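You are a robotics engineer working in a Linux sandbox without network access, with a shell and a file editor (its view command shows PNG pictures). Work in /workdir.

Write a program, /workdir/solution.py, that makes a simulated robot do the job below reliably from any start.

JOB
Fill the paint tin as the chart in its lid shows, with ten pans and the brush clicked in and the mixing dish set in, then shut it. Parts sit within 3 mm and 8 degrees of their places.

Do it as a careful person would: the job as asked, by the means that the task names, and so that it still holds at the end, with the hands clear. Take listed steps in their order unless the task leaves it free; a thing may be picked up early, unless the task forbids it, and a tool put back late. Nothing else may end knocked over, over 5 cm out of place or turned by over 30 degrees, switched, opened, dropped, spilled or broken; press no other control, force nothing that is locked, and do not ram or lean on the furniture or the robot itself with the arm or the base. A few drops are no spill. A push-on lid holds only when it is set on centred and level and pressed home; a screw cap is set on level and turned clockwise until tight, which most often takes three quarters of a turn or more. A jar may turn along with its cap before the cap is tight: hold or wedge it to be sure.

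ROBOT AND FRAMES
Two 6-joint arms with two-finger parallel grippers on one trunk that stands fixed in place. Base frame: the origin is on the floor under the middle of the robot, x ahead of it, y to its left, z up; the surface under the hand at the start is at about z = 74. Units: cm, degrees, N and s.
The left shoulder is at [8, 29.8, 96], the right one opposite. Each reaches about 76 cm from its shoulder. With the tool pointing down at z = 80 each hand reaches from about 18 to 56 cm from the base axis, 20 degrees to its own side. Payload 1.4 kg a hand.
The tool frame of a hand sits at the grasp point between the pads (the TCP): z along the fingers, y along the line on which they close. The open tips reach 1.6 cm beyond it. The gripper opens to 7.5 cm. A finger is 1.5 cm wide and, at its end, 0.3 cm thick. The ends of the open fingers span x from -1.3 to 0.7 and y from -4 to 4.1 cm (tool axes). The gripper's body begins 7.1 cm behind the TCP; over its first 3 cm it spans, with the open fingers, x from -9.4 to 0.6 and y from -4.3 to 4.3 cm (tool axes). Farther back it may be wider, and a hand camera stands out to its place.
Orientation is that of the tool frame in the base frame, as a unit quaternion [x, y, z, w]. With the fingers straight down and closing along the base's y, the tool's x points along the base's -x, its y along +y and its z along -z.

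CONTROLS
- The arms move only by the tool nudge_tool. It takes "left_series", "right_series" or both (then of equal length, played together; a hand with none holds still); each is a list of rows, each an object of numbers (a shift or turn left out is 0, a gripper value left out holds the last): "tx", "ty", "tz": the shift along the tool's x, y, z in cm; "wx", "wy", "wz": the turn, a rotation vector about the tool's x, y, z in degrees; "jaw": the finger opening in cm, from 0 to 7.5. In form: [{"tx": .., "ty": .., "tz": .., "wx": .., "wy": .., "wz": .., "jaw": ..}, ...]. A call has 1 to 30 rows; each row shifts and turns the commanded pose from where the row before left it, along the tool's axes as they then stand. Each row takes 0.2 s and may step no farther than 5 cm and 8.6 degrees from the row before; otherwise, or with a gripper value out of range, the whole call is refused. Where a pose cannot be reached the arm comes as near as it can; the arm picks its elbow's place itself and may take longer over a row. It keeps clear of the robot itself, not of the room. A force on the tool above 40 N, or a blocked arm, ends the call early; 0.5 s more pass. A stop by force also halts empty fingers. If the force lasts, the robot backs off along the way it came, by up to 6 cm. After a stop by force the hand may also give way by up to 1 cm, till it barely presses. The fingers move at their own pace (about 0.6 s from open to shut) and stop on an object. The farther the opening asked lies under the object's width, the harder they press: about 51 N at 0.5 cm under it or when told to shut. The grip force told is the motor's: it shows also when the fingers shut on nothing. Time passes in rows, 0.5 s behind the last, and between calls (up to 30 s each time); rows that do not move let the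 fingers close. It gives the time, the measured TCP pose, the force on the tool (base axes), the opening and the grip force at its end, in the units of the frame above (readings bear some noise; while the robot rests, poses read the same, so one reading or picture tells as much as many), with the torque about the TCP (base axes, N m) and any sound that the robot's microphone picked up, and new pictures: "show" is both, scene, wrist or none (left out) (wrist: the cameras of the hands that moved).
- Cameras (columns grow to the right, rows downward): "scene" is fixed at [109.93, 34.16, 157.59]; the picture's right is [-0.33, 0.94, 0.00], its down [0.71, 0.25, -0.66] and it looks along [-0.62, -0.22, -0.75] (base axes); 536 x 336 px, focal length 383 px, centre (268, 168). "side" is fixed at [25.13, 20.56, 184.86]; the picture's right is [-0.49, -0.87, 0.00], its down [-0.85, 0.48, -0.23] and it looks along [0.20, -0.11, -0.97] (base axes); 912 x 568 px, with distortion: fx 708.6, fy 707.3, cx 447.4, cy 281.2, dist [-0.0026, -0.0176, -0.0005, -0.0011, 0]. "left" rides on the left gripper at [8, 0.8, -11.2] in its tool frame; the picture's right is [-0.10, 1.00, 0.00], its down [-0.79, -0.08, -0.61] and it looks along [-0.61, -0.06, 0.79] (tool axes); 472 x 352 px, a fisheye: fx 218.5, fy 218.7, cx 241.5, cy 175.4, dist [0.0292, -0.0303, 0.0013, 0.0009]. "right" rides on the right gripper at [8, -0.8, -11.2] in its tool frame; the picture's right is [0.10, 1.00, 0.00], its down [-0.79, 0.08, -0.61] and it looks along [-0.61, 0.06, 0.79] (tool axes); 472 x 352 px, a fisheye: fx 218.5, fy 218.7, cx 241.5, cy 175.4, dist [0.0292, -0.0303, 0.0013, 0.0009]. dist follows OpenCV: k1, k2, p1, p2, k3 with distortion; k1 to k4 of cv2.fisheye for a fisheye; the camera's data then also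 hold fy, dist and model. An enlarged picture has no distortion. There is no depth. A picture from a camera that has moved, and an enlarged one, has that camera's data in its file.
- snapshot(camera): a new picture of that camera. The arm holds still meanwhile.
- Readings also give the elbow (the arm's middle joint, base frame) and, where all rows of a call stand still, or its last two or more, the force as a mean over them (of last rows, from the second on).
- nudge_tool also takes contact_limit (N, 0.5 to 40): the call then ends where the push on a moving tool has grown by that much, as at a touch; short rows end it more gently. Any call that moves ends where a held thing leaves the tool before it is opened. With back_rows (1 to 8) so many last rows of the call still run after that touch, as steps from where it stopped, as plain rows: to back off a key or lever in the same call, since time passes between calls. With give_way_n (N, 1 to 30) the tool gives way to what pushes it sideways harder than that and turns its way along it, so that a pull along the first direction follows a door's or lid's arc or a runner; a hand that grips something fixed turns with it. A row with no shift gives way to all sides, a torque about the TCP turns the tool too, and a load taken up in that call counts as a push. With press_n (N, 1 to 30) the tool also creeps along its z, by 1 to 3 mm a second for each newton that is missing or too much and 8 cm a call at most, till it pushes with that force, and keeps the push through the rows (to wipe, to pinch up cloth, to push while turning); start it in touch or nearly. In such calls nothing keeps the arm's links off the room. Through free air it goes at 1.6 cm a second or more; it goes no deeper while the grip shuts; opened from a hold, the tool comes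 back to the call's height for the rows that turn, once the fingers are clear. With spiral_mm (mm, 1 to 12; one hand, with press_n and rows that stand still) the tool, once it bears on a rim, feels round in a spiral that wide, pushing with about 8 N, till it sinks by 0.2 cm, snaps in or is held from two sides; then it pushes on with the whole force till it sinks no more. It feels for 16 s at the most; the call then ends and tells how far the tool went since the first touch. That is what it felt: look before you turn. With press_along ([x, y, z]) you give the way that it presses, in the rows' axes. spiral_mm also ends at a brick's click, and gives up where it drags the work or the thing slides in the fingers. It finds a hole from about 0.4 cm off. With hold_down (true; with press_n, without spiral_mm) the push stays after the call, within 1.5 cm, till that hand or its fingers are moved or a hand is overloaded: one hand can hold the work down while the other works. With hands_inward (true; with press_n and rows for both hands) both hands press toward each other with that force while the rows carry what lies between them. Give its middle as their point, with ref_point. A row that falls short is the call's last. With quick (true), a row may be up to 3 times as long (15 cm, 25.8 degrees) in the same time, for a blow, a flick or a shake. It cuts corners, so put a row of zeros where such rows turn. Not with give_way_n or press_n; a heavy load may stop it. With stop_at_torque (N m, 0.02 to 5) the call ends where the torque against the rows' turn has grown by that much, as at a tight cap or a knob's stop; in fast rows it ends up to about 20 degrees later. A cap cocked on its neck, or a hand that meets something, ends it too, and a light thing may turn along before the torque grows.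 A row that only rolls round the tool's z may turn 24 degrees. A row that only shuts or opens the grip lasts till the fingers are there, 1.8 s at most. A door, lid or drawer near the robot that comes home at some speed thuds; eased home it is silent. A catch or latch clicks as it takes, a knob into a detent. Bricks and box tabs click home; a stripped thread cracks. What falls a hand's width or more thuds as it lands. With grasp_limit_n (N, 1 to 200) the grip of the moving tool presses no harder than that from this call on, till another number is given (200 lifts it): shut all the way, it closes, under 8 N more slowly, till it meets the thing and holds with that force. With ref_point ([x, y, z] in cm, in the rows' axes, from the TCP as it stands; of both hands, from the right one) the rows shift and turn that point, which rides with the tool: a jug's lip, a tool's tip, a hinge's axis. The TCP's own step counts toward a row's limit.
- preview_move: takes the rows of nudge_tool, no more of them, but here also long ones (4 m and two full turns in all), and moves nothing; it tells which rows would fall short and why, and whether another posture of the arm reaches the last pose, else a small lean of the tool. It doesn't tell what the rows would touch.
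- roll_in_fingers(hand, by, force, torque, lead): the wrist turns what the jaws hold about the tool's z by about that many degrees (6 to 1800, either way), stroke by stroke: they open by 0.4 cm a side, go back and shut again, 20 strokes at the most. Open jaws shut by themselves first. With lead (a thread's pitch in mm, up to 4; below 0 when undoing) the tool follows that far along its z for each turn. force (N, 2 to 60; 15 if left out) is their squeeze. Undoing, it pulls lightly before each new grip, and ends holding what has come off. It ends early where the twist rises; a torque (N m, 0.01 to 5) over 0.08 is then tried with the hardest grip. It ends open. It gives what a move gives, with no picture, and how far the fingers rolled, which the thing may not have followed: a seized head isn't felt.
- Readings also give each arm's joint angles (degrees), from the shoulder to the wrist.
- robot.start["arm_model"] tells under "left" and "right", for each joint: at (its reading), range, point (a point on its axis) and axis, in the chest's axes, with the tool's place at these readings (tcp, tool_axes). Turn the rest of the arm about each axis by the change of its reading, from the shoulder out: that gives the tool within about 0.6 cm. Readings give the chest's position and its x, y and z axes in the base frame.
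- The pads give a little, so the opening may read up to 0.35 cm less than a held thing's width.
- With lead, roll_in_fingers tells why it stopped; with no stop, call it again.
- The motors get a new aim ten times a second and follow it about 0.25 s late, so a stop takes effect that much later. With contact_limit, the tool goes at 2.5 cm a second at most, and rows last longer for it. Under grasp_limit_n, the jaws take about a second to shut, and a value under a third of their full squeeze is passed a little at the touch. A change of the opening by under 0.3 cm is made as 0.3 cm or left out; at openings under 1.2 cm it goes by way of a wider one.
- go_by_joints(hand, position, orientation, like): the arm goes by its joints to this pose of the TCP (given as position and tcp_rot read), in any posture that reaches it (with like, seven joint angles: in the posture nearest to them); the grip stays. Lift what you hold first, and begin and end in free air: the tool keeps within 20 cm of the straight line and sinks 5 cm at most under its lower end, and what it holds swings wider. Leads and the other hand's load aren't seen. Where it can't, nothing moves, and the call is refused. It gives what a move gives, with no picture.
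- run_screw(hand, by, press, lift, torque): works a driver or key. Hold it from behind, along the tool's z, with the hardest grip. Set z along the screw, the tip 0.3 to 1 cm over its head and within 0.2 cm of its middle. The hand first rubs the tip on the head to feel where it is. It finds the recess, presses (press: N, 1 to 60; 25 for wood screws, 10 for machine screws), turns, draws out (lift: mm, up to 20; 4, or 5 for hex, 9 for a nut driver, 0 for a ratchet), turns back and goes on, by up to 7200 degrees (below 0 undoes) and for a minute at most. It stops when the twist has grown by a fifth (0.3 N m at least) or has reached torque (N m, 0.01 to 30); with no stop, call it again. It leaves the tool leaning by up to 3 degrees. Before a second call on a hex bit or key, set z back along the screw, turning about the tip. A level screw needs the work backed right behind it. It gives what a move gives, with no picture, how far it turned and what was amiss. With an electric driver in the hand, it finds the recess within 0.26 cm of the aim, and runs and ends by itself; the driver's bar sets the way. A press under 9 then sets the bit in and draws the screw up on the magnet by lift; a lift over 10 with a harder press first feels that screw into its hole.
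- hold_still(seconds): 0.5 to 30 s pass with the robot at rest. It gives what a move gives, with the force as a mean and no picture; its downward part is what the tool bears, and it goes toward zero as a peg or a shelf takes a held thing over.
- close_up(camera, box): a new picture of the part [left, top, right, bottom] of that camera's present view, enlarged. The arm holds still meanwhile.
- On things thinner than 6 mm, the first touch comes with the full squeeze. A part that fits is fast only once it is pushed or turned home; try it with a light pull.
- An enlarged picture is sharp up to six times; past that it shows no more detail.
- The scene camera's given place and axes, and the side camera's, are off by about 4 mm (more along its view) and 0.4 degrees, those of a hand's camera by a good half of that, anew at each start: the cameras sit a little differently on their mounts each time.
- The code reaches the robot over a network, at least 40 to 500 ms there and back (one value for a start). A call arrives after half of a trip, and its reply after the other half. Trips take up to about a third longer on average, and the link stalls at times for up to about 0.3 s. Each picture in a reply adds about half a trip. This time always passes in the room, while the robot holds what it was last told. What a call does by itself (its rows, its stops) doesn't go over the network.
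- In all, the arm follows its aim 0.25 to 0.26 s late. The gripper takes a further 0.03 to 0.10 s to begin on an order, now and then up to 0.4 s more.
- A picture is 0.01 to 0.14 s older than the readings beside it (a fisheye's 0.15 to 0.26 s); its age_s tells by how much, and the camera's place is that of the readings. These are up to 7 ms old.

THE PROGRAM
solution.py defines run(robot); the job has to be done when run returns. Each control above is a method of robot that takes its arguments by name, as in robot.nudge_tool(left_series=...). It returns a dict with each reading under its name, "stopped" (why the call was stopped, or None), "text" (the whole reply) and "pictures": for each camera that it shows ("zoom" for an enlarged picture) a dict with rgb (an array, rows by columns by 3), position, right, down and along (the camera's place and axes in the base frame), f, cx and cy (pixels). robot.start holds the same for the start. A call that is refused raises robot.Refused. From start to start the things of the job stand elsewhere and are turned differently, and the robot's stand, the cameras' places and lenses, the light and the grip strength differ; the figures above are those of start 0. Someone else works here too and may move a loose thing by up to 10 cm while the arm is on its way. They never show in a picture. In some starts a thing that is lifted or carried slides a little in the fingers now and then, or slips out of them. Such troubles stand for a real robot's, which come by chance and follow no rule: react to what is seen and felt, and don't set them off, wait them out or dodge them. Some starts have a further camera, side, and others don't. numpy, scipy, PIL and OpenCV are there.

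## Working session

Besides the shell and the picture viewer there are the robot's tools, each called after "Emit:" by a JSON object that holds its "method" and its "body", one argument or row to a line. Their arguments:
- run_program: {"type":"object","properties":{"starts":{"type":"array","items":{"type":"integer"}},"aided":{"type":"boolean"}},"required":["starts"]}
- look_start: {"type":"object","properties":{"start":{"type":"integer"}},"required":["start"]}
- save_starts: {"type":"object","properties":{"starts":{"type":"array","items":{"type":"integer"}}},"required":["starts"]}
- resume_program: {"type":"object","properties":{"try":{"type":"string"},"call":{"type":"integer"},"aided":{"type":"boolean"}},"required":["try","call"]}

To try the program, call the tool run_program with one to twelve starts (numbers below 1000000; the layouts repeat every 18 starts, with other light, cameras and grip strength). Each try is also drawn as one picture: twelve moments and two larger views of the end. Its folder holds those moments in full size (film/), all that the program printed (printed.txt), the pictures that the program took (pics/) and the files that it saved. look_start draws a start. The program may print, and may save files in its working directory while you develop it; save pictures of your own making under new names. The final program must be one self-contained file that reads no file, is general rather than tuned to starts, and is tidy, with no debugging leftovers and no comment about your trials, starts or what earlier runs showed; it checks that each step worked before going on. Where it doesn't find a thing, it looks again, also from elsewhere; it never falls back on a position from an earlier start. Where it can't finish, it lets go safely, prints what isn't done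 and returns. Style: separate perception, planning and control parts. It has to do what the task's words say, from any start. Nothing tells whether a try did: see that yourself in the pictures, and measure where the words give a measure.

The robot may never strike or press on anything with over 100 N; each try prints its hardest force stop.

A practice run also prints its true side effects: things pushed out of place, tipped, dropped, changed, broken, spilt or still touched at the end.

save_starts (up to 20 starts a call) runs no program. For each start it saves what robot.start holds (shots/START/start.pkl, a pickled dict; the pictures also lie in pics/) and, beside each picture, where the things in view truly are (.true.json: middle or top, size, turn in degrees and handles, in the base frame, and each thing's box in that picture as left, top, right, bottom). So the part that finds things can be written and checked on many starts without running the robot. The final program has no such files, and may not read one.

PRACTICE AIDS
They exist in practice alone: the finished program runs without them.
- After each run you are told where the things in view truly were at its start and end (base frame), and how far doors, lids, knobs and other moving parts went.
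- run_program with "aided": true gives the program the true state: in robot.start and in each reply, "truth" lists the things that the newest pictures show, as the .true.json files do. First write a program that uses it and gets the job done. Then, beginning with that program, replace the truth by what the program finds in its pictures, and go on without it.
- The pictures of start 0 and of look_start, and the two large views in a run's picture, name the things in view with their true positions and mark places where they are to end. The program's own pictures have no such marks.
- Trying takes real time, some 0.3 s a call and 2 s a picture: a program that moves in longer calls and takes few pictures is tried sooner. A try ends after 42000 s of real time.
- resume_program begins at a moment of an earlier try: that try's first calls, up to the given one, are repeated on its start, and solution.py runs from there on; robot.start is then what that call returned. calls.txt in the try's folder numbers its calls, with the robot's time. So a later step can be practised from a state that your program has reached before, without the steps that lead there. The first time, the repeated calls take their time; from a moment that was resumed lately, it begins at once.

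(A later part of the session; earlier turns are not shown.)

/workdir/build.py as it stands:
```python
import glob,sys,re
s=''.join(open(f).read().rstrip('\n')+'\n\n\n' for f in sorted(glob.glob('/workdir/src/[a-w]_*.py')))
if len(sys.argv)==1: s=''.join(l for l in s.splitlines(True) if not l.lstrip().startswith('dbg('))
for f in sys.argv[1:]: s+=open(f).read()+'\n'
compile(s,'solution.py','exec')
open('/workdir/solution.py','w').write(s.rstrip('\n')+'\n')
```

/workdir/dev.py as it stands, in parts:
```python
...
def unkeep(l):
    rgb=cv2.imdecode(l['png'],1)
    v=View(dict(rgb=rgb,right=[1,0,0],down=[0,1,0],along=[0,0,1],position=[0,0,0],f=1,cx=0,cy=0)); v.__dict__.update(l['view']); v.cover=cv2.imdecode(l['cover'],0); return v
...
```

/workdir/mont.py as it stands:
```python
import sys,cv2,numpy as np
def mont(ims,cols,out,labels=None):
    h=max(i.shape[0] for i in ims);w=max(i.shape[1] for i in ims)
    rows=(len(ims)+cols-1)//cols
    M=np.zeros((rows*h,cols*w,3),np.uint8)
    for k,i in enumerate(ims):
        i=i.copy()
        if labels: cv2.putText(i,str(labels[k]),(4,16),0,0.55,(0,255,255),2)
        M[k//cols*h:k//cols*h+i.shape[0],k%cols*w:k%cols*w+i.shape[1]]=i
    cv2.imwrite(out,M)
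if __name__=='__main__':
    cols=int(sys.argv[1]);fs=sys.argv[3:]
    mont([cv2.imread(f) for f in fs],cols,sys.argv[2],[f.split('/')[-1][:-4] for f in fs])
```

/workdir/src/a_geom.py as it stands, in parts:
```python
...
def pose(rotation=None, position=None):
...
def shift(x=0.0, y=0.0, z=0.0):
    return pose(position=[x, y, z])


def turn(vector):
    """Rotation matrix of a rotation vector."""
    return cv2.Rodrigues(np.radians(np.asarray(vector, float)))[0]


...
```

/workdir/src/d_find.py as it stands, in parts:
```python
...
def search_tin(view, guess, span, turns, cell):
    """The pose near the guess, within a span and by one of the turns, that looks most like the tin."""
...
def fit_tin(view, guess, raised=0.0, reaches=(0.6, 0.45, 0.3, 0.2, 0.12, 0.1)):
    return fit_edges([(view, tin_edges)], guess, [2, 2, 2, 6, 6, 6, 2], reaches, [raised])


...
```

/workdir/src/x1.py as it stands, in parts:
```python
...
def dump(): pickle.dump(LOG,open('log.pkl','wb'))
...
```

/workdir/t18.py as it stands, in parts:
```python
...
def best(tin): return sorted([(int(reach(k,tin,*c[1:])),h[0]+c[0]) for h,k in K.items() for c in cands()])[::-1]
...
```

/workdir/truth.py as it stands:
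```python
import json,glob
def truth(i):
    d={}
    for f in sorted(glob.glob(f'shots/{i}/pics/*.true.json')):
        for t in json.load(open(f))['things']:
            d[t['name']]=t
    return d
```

Emit:
{"method": "run_program", "body": {
  "starts": [2],
  "aided": true
}}

```text
start 2: the program ran to its end; ended at 1716 s after 1172 calls; force stops 0; side effects: none; picture: runs/025_start2/film.png
truly, at the start (base frame, cm): paint tin middle [44.2, 6.5, 75.4], turned 2.0 degrees; mixing dish middle [56.0, 47.8, 75.3], turned -77.0 degrees; yellow paint pan middle [54.5, 38.7, 75.3], turned 72.0 degrees; orange paint pan middle [60.4, -17.0, 75.3], turned -104.0 degrees; red paint pan middle [62.7, 24.0, 75.3], turned 17.0 degrees; pink paint pan middle [35.4, -10.7, 74.5], turned 15.0 degrees; purple paint pan middle [39.6, 38.0, 74.9], turned -145.0 degrees; blue paint pan middle [46.2, -30.2, 75.3], turned 160.0 degrees; teal paint pan middle [57.3, -9.6, 75.3], turned -15.0 degrees; green paint pan middle [68.7, 11.0, 75.3], turned -16.0 degrees; brown paint pan middle [53.5, -34.0, 75.3], turned 166.0 degrees; black paint pan middle [47.3, 42.9, 75.3], turned -113.0 degrees; pocket brush middle [64.2, 40.2, 75.8], turned -90.0 degrees; paint tin lid middle [43.8, 18.3, 75.4], turned to 180.0 degrees (shut 0.0, open 180.0); white paint pan middle [48.6, -24.8, 75.3], turned -91.0 degrees; grey paint pan middle [56.1, 28.3, 75.3], turned -80.0 degrees
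truly, at the end (base frame, cm): paint tin middle [39.4, 1.2, 75.3], turned 0.0 degrees; mixing dish middle [45.1, 1.3, 76.1], turned -180.0 degrees; yellow paint pan middle [32.6, 3.9, 75.2], turned 1.0 degrees; orange paint pan middle [34.8, 3.9, 75.4], turned -179.0 degrees; red paint pan middle [53.5, 34.8, 75.3], turned -164.0 degrees; pink paint pan middle [39.2, 3.9, 75.6], turned -180.0 degrees; purple paint pan middle [39.4, 38.1, 74.5], turned -149.0 degrees; blue paint pan middle [32.6, -1.5, 75.2], turned -180.0 degrees; teal paint pan middle [34.8, -1.5, 75.2], turned 0.0 degrees; green paint pan middle [37.0, -1.5, 75.4], turned -179.0 degrees; brown paint pan middle [39.2, -1.5, 75.6], turned 180.0 degrees; black paint pan middle [41.4, -1.5, 75.7], turned -179.0 degrees; pocket brush middle [65.6, 53.3, 75.0], turned 179.0 degrees; white paint pan middle [48.6, -24.8, 75.3], turned -91.0 degrees; paint tin lid middle [39.4, 13.0, 75.3], turned to 180.0 degrees (shut 0.0, open 180.0); grey paint pan middle [56.1, 28.3, 75.3], turned -79.0 degrees
truly, parts that move: paint tin lid turns from 0 (shut) to 180 (open) degrees: 180 at the start, 178.5 to 180 on the way, 180 at the end
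.8  0.7 25.9] (heard: snap)
1626|1100|368 see tin (0.99 284 [-0.3   0.16  0.23  0.49 -0.02 -0.24] [0.13])
1626|1101|369 seated black (1.00 [ 0.08 -0.12  0.11 -0.24  0.26  0.77])
1626|1101|369 DONE black True
1626|1101|369 PART dish
1632|1104|370 hover dish ((dish 0.94)) [-0.21 -0.41  0.48  0.12 -0.13 -0.04]
1632|1104|370 plan 0.56 18 0.00 3.00 True
1636|1106|371 take (0.95 11.04 [-0.47 -0.31 -1.24  0.35 -0.22  0.22])
1652|1113|372 take (0.83 0.84 [ 0.21  0.13 -0.04 -0.08  0.35  0.13])
1654|1114|372 gripped 2.88
1662|1119|373 see tin (0.90 192 [ 0.48 -0.22 -0.36 -1.33 -0.85  0.4 ] [-0.06])
1664|1120|373 line up 0.05
1664|1121|374 held (0.69 [ 0.   -0.04 -0.03 -0.01  0.54 -0.07])
1664|1122|375 see tin (0.90 155 [-0.01  0.01 -0.12 -0.36  0.19  0.02] [1.03])
1667|1124|376 see tin (0.84 148 [-0.07 -0.06  0.1  -0.43  0.17 -0.08] [1.44])
1667|1124|376 sunk 0.03 -0.06 [-4.6  2.9  2.8] ()
1669|1125|376 press 6 [-2.2  2.2  5.9] ()
1674|1130|377 see tin (0.90 182 [-0.3   0.15  0.06  1.45  0.13 -0.07] [-0.26])
1674|1131|378 seated dish (0.90 [ 0.18 -0.16  0.02 -0.36 -0.43  0.07])
1674|1131|378 DONE dish False
1674|1131|378 PART brush
1680|1134|379 hover brush () None
1686|1138|381 spot [53.2 35.2 75.2] 20.29 ((grey 1.00) (red 0.98))
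1686|1139|382 spot [55.3 28.6 75.2] 8.37 ((grey 1.00))
1686|1140|383 spot [56.8 52.  75.2] 3.80 ()
1686|1141|384 spot [48.1 36.1 75.2] 2.86 ((grey 1.00) (red 0.98))
1686|1142|385 spot [63.1 53.5 75.2] 2.79 ()
1686|1143|386 spot [67.6 53.5 75.2] 2.78 ()
1686|1144|387 spot [70.9 39.1 75.2] 2.27 ()
1694|1149|390 spot [52.89 34.79 75.2 ] 20.35 ((red 0.76) (blank 0.90))
1694|1150|391 spot [54.39 28.49 75.2 ] 8.84 ((red 0.77) (blank 0.87))
1694|1151|392 spot [68.19 49.49 75.2 ] 3.78 ((blank 0.97))
1694|1152|393 spot [56.19 51.59 75.2 ] 3.60 ()
1694|1153|394 spot [69.99 45.59 75.2 ] 2.54 ((blank 0.88))
1694|1154|395 spot [71.19 40.79 75.2 ] 2.44 ()
1694|1155|396 spot [68.49 26.69 75.2 ] 2.29 ()
1703|1160|399 spot [53.55 35.83 75.2 ] 17.88 ((red 1.00) (grey 0.95))
1703|1161|400 spot [55.35 28.63 75.2 ] 8.00 ((red 1.00) (grey 0.95))
1703|1162|401 spot [57.45 52.03 75.2 ] 4.48 ((dish 0.63))
1703|1163|402 spot [69.45 53.53 75.2 ] 4.31 ()
1703|1164|403 spot [60.75 54.13 75.2 ] 3.37 ()
1703|1165|404 spot [69.75 49.63 75.2 ] 3.12 ()
1703|1166|405 spot [70.35 32.83 75.2 ] 2.72 ((blank 0.72))
1703|1167|406 spot [70.95 46.03 75.2 ] 2.70 ((blank 0.86))
1703|1168|407 spot [69.75 28.63 75.2 ] 2.51 ()
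1703|1169|408 spot [71.55 38.23 75.2 ] 2.02 ((blank 0.72))
```

```bash
cd /workdir; grep -v "line up\|see tin\| spot " runs/025_start2/printed.txt | cut -c1-130 | head -150
```

```text
11|8|0 fingers 0.88 [ 0.06  0.07 -0.26]
18|14|1 fingers 0.88 [-0.1  -0.31 -0.24]
21|18|3 tin (1.00 338 [42.51  6.77 74.11])
21|18|3 chart (yellow orange red pink purple blue teal green brown black)
48|49|24 MISSING () ([ 1.   -0.01 -0.  ] 69.86)
48|49|24 PART yellow
57|54|25 hover yellow ((yellow 0.99)) [-0.99  0.35 -0.01  1.03  0.84  0.09]
57|54|25 plan 0.05 4 0.00 3.00 True
60|56|26 take None
62|57|26 PART yellow
65|60|27 hover yellow () None
69|65|30 PART yellow
74|68|31 hover yellow ((yellow 0.99)) [-0.16 -0.2  -0.17  0.58  0.81  0.23]
74|68|31 plan 0.04 4 0.00 3.00 True
77|70|32 take (0.92 12.47 [-0.11 -0.05 -1.49 -0.17 -0.41 -0.14])
80|72|33 take (0.92 0.59 [ 0.14  0.05 -0.04  0.13  0.21  0.21])
82|73|33 gripped 2.86
93|80|35 held (0.89 [-0.17  0.    0.03 -0.53  8.18 -0.68])
99|84|37 held (0.86 [-0.02 -0.   -0.03 -0.05  2.12 -0.17])
105|88|39 held (0.81 [-0.24 -0.   -0.02  0.68 10.37  0.92])
111|92|41 held (0.77 [-0.1   0.01  0.05  0.29  1.02  0.47])
125|99|43 held (0.79 [  0.07  -0.    -0.09   0.15 -30.87   0.02])
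128|102|45 held (0.96 [ 0.47 -0.01 -0.05 -0.65  9.44 -0.31])
132|105|47 held (0.93 [ 0.   -0.   -0.   -0.34  0.31 -0.22])
135|108|49 sunk 0.04 0.14 [-1.   1.5  2. ] ()
136|109|49 press 6 [-1.4  0.6  5.1] ()
138|110|49 press 12 [-1.7  2.  12.9] ()
139|111|49 press 18 [-1.6  1.8 19.9] ()
141|112|49 press 24 [-0.5  1.5 25.4] ()
146|118|51 seated yellow (1.00 [ 0.61 -0.13 -0.59  0.88 -5.44  0.95])
150|126|57 PART yellow
157|129|58 hover yellow ((yellow 0.80) (blank 0.88) (blank 0.77) (blank 0.71)) [ 0.32 -0.14  0.15  0.14  0.68  0.39]
157|130|59 plan 2.78 4 0.00 3.00 True
162|132|60 take (0.74 11.27 [-0.04  0.16 -1.35 -0.73 -0.24 -0.39])
165|134|61 take (0.65 0.44 [ 0.02 -0.04  0.05  0.49  0.5   0.19])
167|135|61 gripped 2.88
175|142|63 held (0.91 [-0.05  0.01  0.02 -0.65  0.92 -0.35])
183|147|65 held (0.81 [ 0.01 -0.   -0.01 -0.18  0.03 -0.07])
186|150|67 sunk 0.04 0.14 [-4.3  2.   2.8] ()
188|151|67 press 6 [-2.9  0.8  4.4] ()
189|152|67 press 12 [-2.9  1.7 12.8] ()
191|153|67 press 18 [-2.7  2.1 20.5] ()
192|154|67 press 24 [-1.2  0.8 24.9] ()
198|160|69 seated yellow (0.98 [ 0.15 -0.14  0.26  0.02 -0.03 -0.79])
198|160|69 DONE yellow False
198|160|69 PART orange
209|165|70 hover orange ((orange 0.98)) [   2.04    0.37    0.27    3.61   -1.51 -179.78]
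209|165|70 plan 2.56 32 0.00 3.00 True
212|167|71 take (0.98 10.79 [-0.68 -0.88 -1.1   0.16  0.15 -0.04])
222|172|72 take (0.95 2.20 [ 0.16 -0.2   0.21 -0.01  0.17  0.27])
235|178|73 take (0.88 0.48 [-0.12 -0.22  0.03  0.49 -0.01  0.18])
237|179|73 gripped 2.86
256|191|75 set down [51.02 -5.89 76.4 ] [-5.7 -4.5  4.9]
262|195|75 PART orange
265|198|76 hover orange ((orange 0.99)) [-0.61  0.07 -0.5  -1.56  4.99  1.07]
265|198|76 plan 0.18 11 0.00 3.00 True
268|200|77 take (0.92 3.54 [-0.22 -0.23 -0.39  0.56  1.32 -0.23])
271|202|78 take (0.91 0.73 [-0.18  0.11  0.01 -0.28 -0.4   0.3 ])
272|203|78 gripped 2.86
282|210|80 held (0.89 [ 0.1  -0.    0.01  0.28 -3.96 -0.25])
285|213|82 held (0.82 [ 0.   -0.   -0.02 -0.2  -1.01  0.17])
308|224|84 held (0.86 [ 0.05  0.   -0.02  0.04 -3.19  0.05])
311|227|86 held (0.82 [ 0.17  0.   -0.04 -0.11 -8.    0.07])
314|230|88 sunk 0.03 0.17 [-5.9 -6.5  3.3] ()
316|231|88 press 6 [-4.2 -6.2  7.1] ()
317|232|88 press 12 [-2.5 -2.2 13.4] ()
319|233|88 press 18 [-1.7  0.6 19.6] ()
320|234|88 press 24 [-3.4 -1.8 26. ] ()
326|240|90 seated orange (0.65 [-0.27  0.12  0.2   0.79 -0.61  1.4 ])
326|240|90 DONE orange False
326|240|90 PART red
337|245|91 hover red ((red 1.00)) [ 1.01  0.43  1.27  0.75 -0.37  0.58]
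337|245|91 plan 1.38 25 0.00 3.00 True
340|247|92 take (0.95 11.99 [-0.7   0.23 -1.26  0.05 -0.09 -0.12])
348|251|93 take (0.85 0.99 [-0.03  0.05 -0.11 -0.74  0.13 -0.43])
350|252|93 gripped 2.86
377|269|96 set down [55.84 38.14 74.79] [-8.4 -3.   4.3]
383|273|96 PART red
391|276|97 hover red ((red 0.99)) [  0.12  -0.48   0.37   0.27  -1.67 179.76]
391|276|97 plan 0.03 4 0.00 3.00 True
394|278|98 take (0.95 10.59 [ 0.11  0.24 -1.28  0.05  0.12 -0.16])
397|280|99 take (0.93 2.13 [ 0.11  0.07  0.25 -0.21 -0.01  0.21])
400|282|100 take (0.96 0.69 [ 0.12 -0.04 -0.09  0.5   0.11  0.1 ])
402|283|100 gripped 2.86
428|299|103 set down [53.2  34.75 75.33] [-4.2 -0.7  3.6]
433|303|103 PART red
436|306|104 hover red ((red 1.00)) [-0.06  0.16  0.09  0.19 -1.79 -0.14]
436|306|104 plan 0.07 4 0.00 3.00 True
439|308|105 take (0.98 11.18 [ 0.09  0.06 -1.35  0.25 -0.18  0.15])
444|311|106 take (0.98 0.41 [-0.01  0.05 -0.05  0.17  0.14 -0.04])
446|312|106 gripped 2.86
468|326|108 set down [53.26 34.69 75.26] [-5.8 -0.2  3.9]
473|330|108 PART red
475|333|109 hover red ((red 0.99)) [-0.2   0.12  0.12  0.3  -1.53 -0.02]
475|333|109 plan 0.05 4 0.00 3.00 True
478|335|110 take (0.98 9.35 [ 0.34  0.12 -1.15  0.07  0.55  0.18])
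486|339|111 take (0.97 0.89 [ 0.23 -0.01  0.06 -0.24  0.49  0.1 ])
488|340|111 gripped 2.90
510|354|113 set down [53.39 34.58 75.17] [-9.6 -0.4  4. ]
515|358|113 PART red
517|361|114 hover red ((red 0.99)) [ 0.09  0.14  0.22  0.48 -1.87  0.11]
517|361|114 plan 0.05 4 0.00 3.00 True
520|363|115 take (0.95 8.98 [ 0.23 -0.02 -1.1  -0.03  0.05  0.21])
528|367|116 take (0.96 0.15 [-0.02  0.07  0.01 -0.31  0.09 -0.29])
529|368|116 gripped 2.88
550|381|118 set down [53.35 34.68 75.26] [-5.  -0.3  4.4]
555|385|118 PART red
557|388|119 hover red ((red 0.99)) [-0.28  0.24  0.11  0.64 -1.72  0.98]
557|388|119 plan 0.05 4 0.00 3.00 True
560|390|120 take (0.96 11.97 [ 0.06  0.03 -1.44 -0.13 -0.16  0.08])
565|393|121 take (0.97 0.34 [ 0.08  0.04 -0.04  0.16  0.2   0.04])
567|394|121 gripped 2.86
587|407|123 set down [53.27 34.75 75.28] [-3.5 -0.7  4.2]
593|411|123 PART pink
602|415|124 hover pink ((pink 1.00)) [ 2.24 -0.35  0.08 -1.79 -4.7  -3.39]
602|415|124 plan 0.33 -3 0.00 3.00 True
606|417|125 take (0.98 11.03 [-0.01 -0.12 -1.33 -0.01  0.38  0.12])
621|424|126 take (0.96 0.61 [ 0.15 -0.05  0.08 -0.11  0.14 -0.22])
623|425|126 gripped 2.90
639|433|128 held (0.98 [-0.01  0.    0.04  0.14 -0.04  0.09])
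643|435|129 STOP nudge_tool None (left hand out of reach, approached as far as the arm can: row 14 (row 14: joint 6 at its end (1 
644|436|129 STOP nudge_tool None (left hand out of reach, approached as far as the arm can: row 1 (row 1: joint 6 at its end (1 is
645|437|129 STOP nudge_tool None (left hand out of reach, approached as far as the arm can: row 1 (row 1: joint 6 at its end (1 is
646|438|129 STOP nudge_tool None (left hand out of reach, approached as far as the arm can: row 1 (row 1: joint 6 at its end (1 is
647|439|129 STOP nudge_tool None (left hand out of reach, approached as far as the arm can: row 1 (row 1: joint 6 at its end (1 is
648|440|129 STOP nudge_tool None (left hand out of reach, approached as far as the arm can: row 1 (row 1: joint 6 at its end (1 is
649|441|129 STOP nudge_tool None (left hand out of reach, approached as far as the arm can: row 1 (row 1: joint 6 at its end (1 is
650|442|129 STOP nudge_tool None (left hand out of reach, approached as far as the arm can: row 1 (row 1: joint 6 at its end (1 is
651|443|129 STOP nudge_tool None (left hand out of reach, approached as far as the arm can: row 1 (row 1: joint 6 at its end (1 is
651|444|129 STOP nudge_tool None (left hand out of reach, approached as far as the arm can: row 1 (row 1: joint 6 at its end (1 is
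652|445|129 STOP nudge_tool None (left hand out of reach, approached as far as the arm can: row 1 (row 1: joint 6 at its end (1 is
653|446|129 STOP nudge_tool None (left hand out of reach, approached as far as the arm can: row 1 (row 1: joint 6 at its end (1 is
654|447|129 STOP nudge_tool None (left hand out of reach, approached as far as the arm can: row 1 (row 1: joint 6 at its end (1 is
655|448|129 STOP nudge_tool None (left hand out of reach, approached as far as the arm can: row 1 (row 1: joint 6 at its end (1 is
656|449|129 STOP nudge_tool None (left hand out of reach, approached as far as the arm can: row 1 (row 1: joint 6 at its end (1 is
657|450|129 STOP nudge_tool None (left hand out of reach, approached as far as the arm can: row 1 (row 1: joint 6 at its end (1 is
658|451|129 STOP nudge_tool None (left hand out of reach, approached as far as the arm can: row 1 (row 1: joint 6 at its end (1 is
659|452|129 STOP nudge_tool None (left hand out of reach, approached as far as the arm can: row 1 (row 1: joint 6 at its end (1 is
660|453|129 STOP nudge_tool None (left hand out of reach, approached as far as the arm can: row 1 (row 1: joint 6 at its end (1 is
661|454|129 STOP nudge_tool None (left hand out of reach, approached as far as the arm can: row 1 (row 1: joint 6 at its end (1 is
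661|455|129 STOP nudge_tool None (left hand out of reach, approached as far as the arm can: row 1 (row 1: joint 6 at its end (1 is
662|456|129 STOP nudge_tool None (left hand out of reach, approached as far as the arm can: row 1 (row 1: joint 6 at its end (1 is
663|457|129 STOP nudge_tool None (left hand out of reach, approached as far as the arm can: row 1 (row 1: joint 6 at its end (1 is
666|459|130 sunk 10.27 0.67 [-4.6  0.4  2.1] ()
677|466|132 held (0.75 [-0.01  0.    0.    0.11  0.51  0.02])
693|474|134 held (0.77 [ 0.    0.    0.    0.08 -0.34  0.04])
695|477|136 sunk 0.06 0.20 [-5.6  3.1  2.9] ()
697|478|136 press 6 [-3.4  1.6  6.1] ()
699|479|136 press 12 [-0.6  0.7 12.5] ()
700|480|136 press 18 [-2.7  2.  19.2] ()
```

View /workdir/runs/025_start2/film.png

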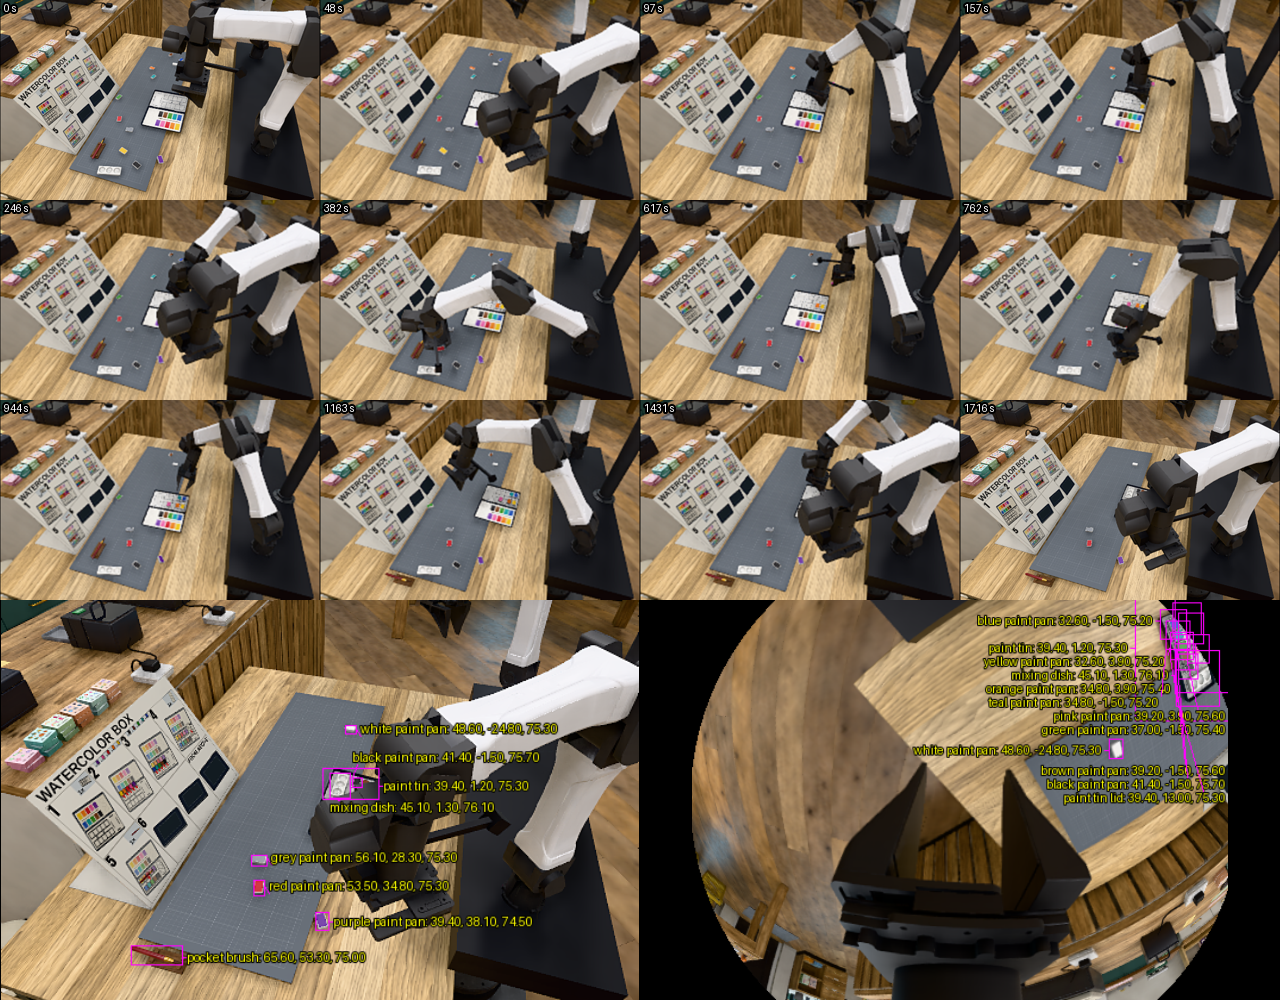

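```bash
cd /workdir; cat > lg.py <<'EOF'
import sys,re,glob
# usage: lg.py RUN[_startS] [t0 t1] [-x pattern to drop] [-g pattern to keep]
a=sys.argv[1:]; drop=keep=None
if '-x' in a: i=a.index('-x'); drop=a[i+1]; del a[i:i+2]
if '-g' in a: i=a.index('-g'); keep=a[i+1]; del a[i:i+2]
r=a[0].split('_'); t0,t1=(int(a[1]),int(a[2])) if len(a)>2 else (0,1e9)
for d in sorted(glob.glob('/workdir/runs/%03d_start%s'%(int(r[0]),r[1] if len(r)>1 else '*'))):
    print('==',d[14:]); last=None
    for l in open(d+'/printed.txt'):
        l=re.sub(r'\[ ','[',re.sub(r' +',' ',l.rstrip())); m=re.match(r'(\d+)\|\d+\|-?\d+ (\S+ ?\S*)',l)
        if m and not t0<=int(m[1])<=t1: continue
        if drop and re.search(drop,l) or keep and m and not re.search(keep,l): continue
        if m and m[2]==last and 'STOP' in l: continue
        last=m and m[2]; print(l[:170])
EOF
python3 lg.py 25 700 1660 -g "PART|DONE|STOP|heard|sunk|seated|set down|None|gripped" | awk '!/press/ || /snap/' | head -120
```

```text
== 025_start2
702|481|136 press 24 [-1.8 1.8 24.9] (heard: snap)
707|487|138 seated pink (1.00 [-0.24 -0.14 0.97 -0.55 5.71 -0.47])
707|487|138 DONE pink True
707|487|138 PART purple
725|498|142 take None
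727|499|142 PART purple
736|506|145 take None
738|507|145 PART purple
751|516|148 take None
753|517|148 PART purple
762|524|151 take None
764|525|151 PART purple
773|532|154 take None
775|533|154 PART purple
783|540|157 take None
785|541|157 PART blue
803|552|160 gripped 2.86
833|572|168 sunk 0.04 0.23 [-1.7 -0.7 2.9] ()
845|582|170 seated blue (0.97 [0.06 0.1 0.23 1.04 0.04 1.4 ])
845|582|170 DONE blue False
845|582|170 PART teal
862|592|173 gripped 2.86
891|614|183 sunk 0.05 0.20 [-3.8 -3.9 2.9] ()
903|624|185 seated teal (0.98 [0.28 0.06 0.27 0.48 -13.01 0.55])
919|646|203 PART teal
937|652|205 see tin None
944|656|207 see tin None
1032|695|212 gripped 1.77
1087|725|220 set down [35.43 -1.85 75.74] [-4.1 3.5 9.2]
1092|729|220 PART teal
1104|736|223 take None
1106|737|223 PART teal
1127|749|226 gripped 0.00
1130|751|226 PART teal
1136|756|228 take None
1138|757|228 PART teal
1152|766|231 gripped 0.00
1154|768|231 PART green
1159|771|232 hover green () None
1163|778|237 PART green
1177|786|240 gripped 2.86
1195|796|241 set down [53.19 12.56 75.32] [-5.7 3.8 3.8]
1200|800|241 PART green
1224|812|244 gripped 2.90
1267|835|250 sunk 0.08 0.17 [-4.1 3.4 2.9] ()
1272|838|250 press 18 [-1.3 0.3 18.7] (heard: snap)
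1278|844|252 seated green (0.98 [-0.2 0.03 0.66 -0.8 3.09 0.1 ])
1278|844|252 DONE green True
1278|844|252 PART brown
1298|857|256 gripped 2.88
1314|870|262 sunk 0.17 0.42 [-3.6 -2.9 3.8] ()
1346|895|275 sunk 0.17 0.39 [-3.8 -2.8 4.7] ()
1384|917|282 sunk 0.17 0.42 [-2. -0.4 3. ] ()
1411|938|293 sunk 0.16 0.40 [-4.3 -2.9 4.5] ()
1431|953|300 sunk 0.28 0.38 [-2.8 -1.4 3.8] ()
1453|969|307 sunk 0.09 0.17 [-1.2 -0.4 3.3] ()
1458|972|307 press 18 [-2.4 -0.5 19.3] (heard: snap)
1463|978|309 seated brown (1.00 [-0.61 -0.05 1.3 0.88 7.25 -0.06])
1481|1007|334 PART brown
1521|1027|341 take None
1523|1028|341 PART brown
1540|1038|345 take None
1542|1039|345 PART brown
1552|1047|349 take None
1554|1048|349 PART brown
1569|1059|354 take None
1571|1060|354 PART brown
1580|1068|358 take None
1582|1069|358 PART black
1595|1077|361 gripped 2.86
1614|1091|367 sunk 0.06 0.15 [-1.7 2.3 3.4] ()
1620|1095|367 press 24 [-0.8 0.7 25.9] (heard: snap)
1626|1101|369 seated black (1.00 [0.08 -0.12 0.11 -0.24 0.26 0.77])
1626|1101|369 DONE black True
1626|1101|369 PART dish
1654|1114|372 gripped 2.88
```

```bash
cd /workdir; cat > sv.py <<'EOF'
from dev import *
import sys
def load(r):
    r=str(r).split('_'); return pickle.load(open(glob.glob('/workdir/runs/%03d_start%s'%(int(r[0]),r[1] if len(r)>1 else '*'))[0]+'/log.pkl','rb'))
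if __name__=='__main__':
    L=load(sys.argv[1]); ids=[int(i) for i in sys.argv[2:]]
    ims=[]
    for i in ids:
        im=unkeep(L[i]).rgb[:,:,::-1]; S=330 if len(ids)>4 else 472
        o=np.zeros((S,S,3),np.uint8); k=S/max(im.shape[:2]); im=cv2.resize(im,None,fx=k,fy=k,interpolation=cv2.INTER_AREA); o[:im.shape[0],:im.shape[1]]=im[:S,:S]; ims.append(o)
    mont(ims,4 if len(ids)>4 else len(ids),'v/m.png',[str(i) for i in ids])
EOF
python3 sv.py 25 26 35 43 47 51 69 95 102
```

```text
(no output)
```

View /workdir/v/m.png

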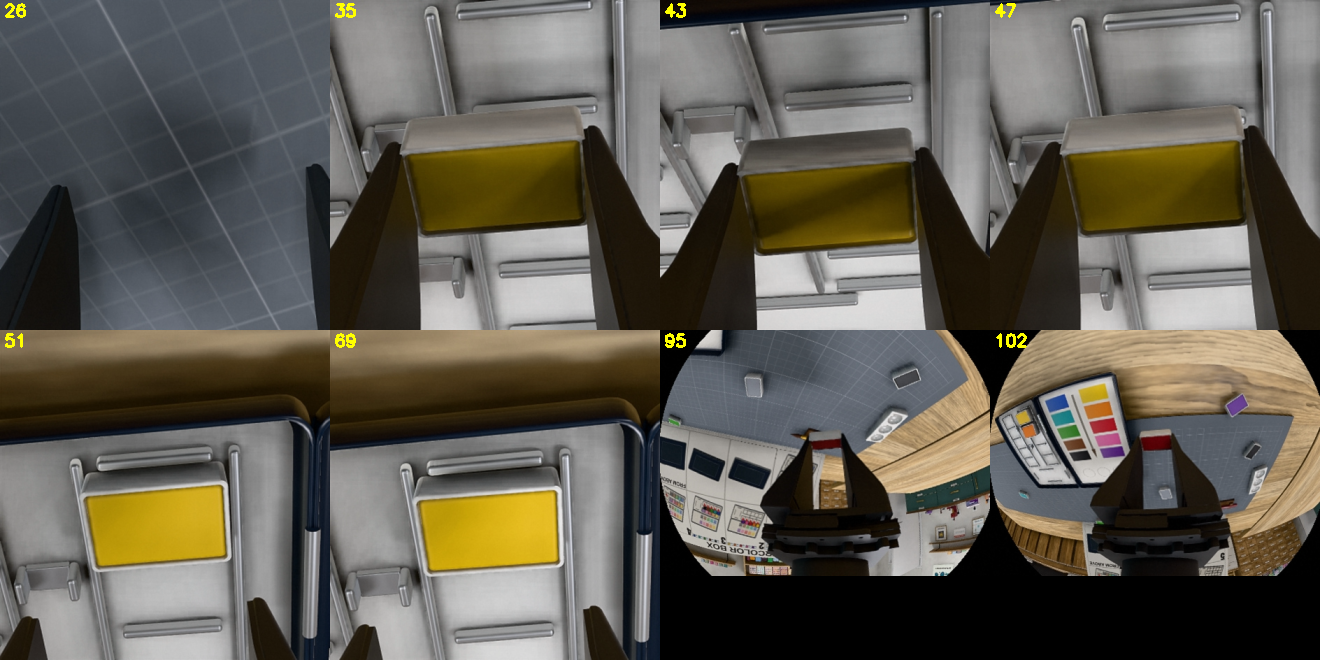

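```bash
cd /workdir; python3 lg.py 25 350 426 -g "see tin|held|line" | head -8; python3 lg.py 25 708 727; python3 lg.py 25 903 1032 -x "spot|line" | head -24; python3 sv.py 25 94 140 141 142 185 204 208 211
```

```text
== 025_start2
357|257|94 see tin None
411|288|101 see tin (0.66 211 [-3.98 21.83 -1.44 8.91 -1.09 176.4 ] [1.44])
415|291|102 see tin None
== 025_start2
712|490|139 hover purple ((purple 0.93)) [0.29 -0.65 -0.44 4.28 -21.55 -2.9 ]
712|490|139 plan 0.41 4 0.00 3.00 True
716|493|140 hover purple ((purple 0.98)) [-0.07 0.03 -0.02 3.74 6.01 0.33]
716|493|140 plan 0.11 4 0.00 3.00 True
719|495|141 take (0.73 8.93 [-0.42 0.05 -1.05 1.89 0.11 1.06])
725|498|142 take None
727|499|142 PART purple
== 025_start2
903|623|184 see tin (1.00 325 [0.2 0. 0.15 -0.25 0.05 0.22] [0.39])
903|624|185 seated teal (0.98 [0.28 0.06 0.27 0.48 -13.01 0.55])
907|627|186 see tin (1.00 219 [1.02 0.13 0.07 2.03 -0.46 0.58] [-1.2])
919|639|196 see tin (1.00 223 [-0.07 1.21 0.43 0.61 0.85 0.33] [-0.53])
919|646|203 PART teal
937|651|204 hover teal ((orange 0.98) (blue 0.96) (teal 0.96) (yellow 0.95) (pink 0.76) (blank 0.80) (blank 0.78) (blank 0.74)) [1.79 2.68 -1.34 -9.56 -3.12 177.27]
937|652|205 see tin None
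937|652|205 plan 12.47 -10 0 1.90 False
944|655|206 hover teal ((teal 0.99) (blue 0.98) (blank 0.86) (blank 0.83) (blank 0.80) (blank 0.78)) [0.37 -0.28 0.16 -0.22 -1.47 -0.34]
944|656|207 see tin None
944|656|207 plan 7.25 4 0 1.90 False
949|658|208 take (0.88 12.40 [-0.16 0.32 -1.48 -0.12 -0.15 0.38])
969|667|209 take (0.82 6.90 [-0.25 0.63 -0.81 -6.1 0.22 0.09])
990|676|210 take (0.87 5.15 [-0.41 0.42 -0.59 -0.64 -0.58 -0.71])
1010|685|211 take (0.85 4.90 [-0.34 0.41 -0.57 -0.2 -0.74 -0.28])
1031|694|212 take (0.84 5.53 [-0.2 0.37 -0.65 -1.35 -0.47 -0.38])
1032|695|212 gripped 1.77
```

View /workdir/v/m.png

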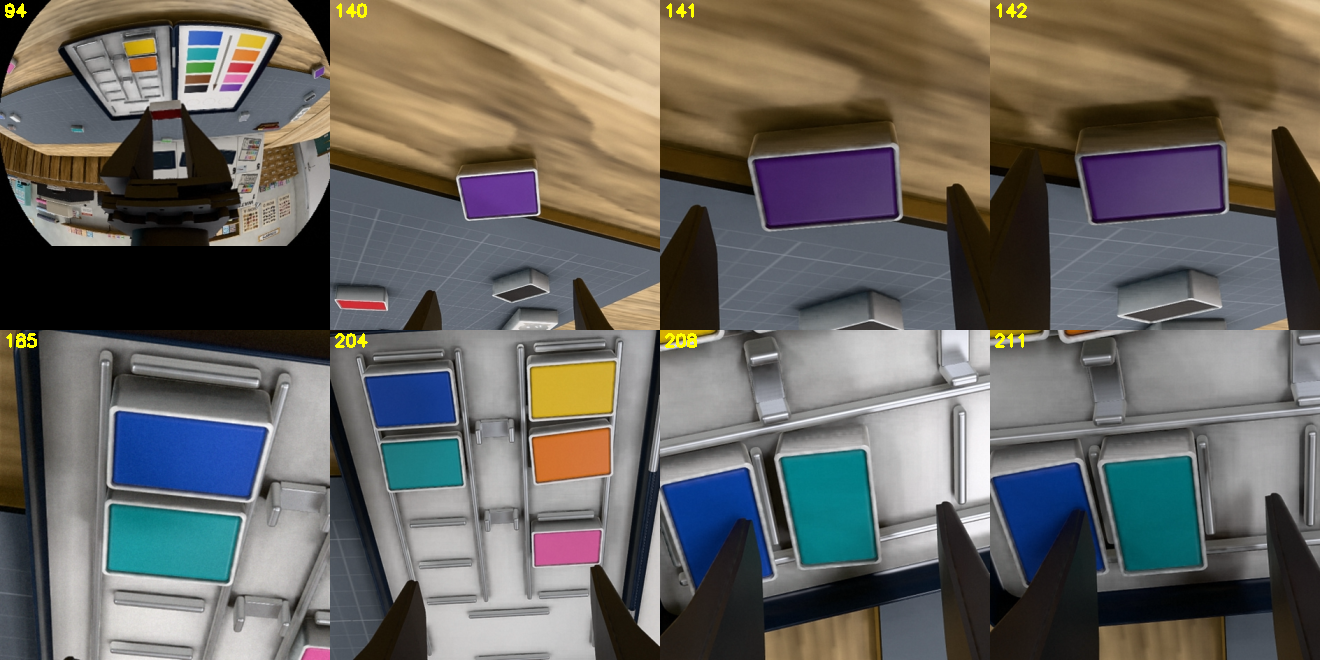

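```bash
cd /workdir
cat > t23.py <<'EOF'
from sv import *
import time
L=load(25); rng=np.random.default_rng(0); out=[]
ids=[i for i,l in enumerate(L) if any(n.startswith('see tin') for n in l['notes'])]
last=pose(turn([0,0,2]),[44.2,6.5,74.8])
for i in ids[::2]+[94,101,102,205,207]:
    v=unkeep(L[i]); best=None
    g0=pose(turn([0,0,1]),[44.2-4.8*i/400,6.5-5.3*i/400,74.8])
    for z in(0,-1.5,1.5,-3,3):
        f=fit_tin(v,search_tin(v,shift(z=z)@g0,5,(-8,-4,0,4,8),.25),0,(1,.8,.6,.45,.3,.2,.12,.1))
        if best is None or f.share*min(f.count,150)>best.share*min(best.count,150): best=f
        if best.share>.9: break
    print(i,round(best.share,2),best.count,z,end=' | ')
    if best.share>.8: out.append((i,best.pose,best.extra[0]))
pickle.dump(out,open('v/tin25.pkl','wb'))
EOF
python3 t23.py
```

```text
34 1.0 215 0 | 38 1.0 279 0 | 42 0.98 287 0 | 46 0.97 230 0 | 49 1.0 209 0 | 52 1.0 326 0 | 62 1.0 283 0 | 66 0.98 255 0 | 68 1.0 280 0 | 79 0.99 284 0 | 83 1.0 282 1.5 | 87 1.0 283 1.5 | 89 1.0 291 1.5 | 101 0.97 325 0 | 107 0.93 287 0 | 117 0.94 286 0 | 127 0.94 272 0 | 130 0.86 268 3 | 133 0.94 376 0 | 136 0.95 358 0 | 161 0.99 293 0 | 165 1.0 261 0 | 168 1.0 227 0 | 174 1.0 294 1.5 | 178 1.0 304 1.5 | 182 1.0 317 1.5 | 184 1.0 325 1.5 | 196 1.0 223 3 | 207 0.96 239 0 | 245 1.0 334 0 | 249 1.0 303 0 | 251 0.99 344 0 | 259 1.0 352 0 | 262 1.0 335 0 | 266 0.99 301 1.5 | 270 0.99 340 1.5 | 274 1.0 347 0 | 277 0.99 350 0 | 281 0.99 345 0 | 284 1.0 348 0 | 288 1.0 343 0 | 292 1.0 346 0 | 295 1.0 345 0 | 299 1.0 346 0 | 302 1.0 346 0 | 306 1.0 345 0 | 308 1.0 376 0 | 326 1.0 298 0 | 338 1.0 368 1.5 | 347 0.97 362 0 | 356 0.95 357 0 | 364 0.99 255 0 | 367 1.0 252 0 | 373 0.86 191 3 | 376 0.84 156 3 | 94 0.94 359 0 | 101 0.97 325 0 | 102 0.94 289 0 | 205 0.99 305 0 | 207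 0.96 239 0 | 
```

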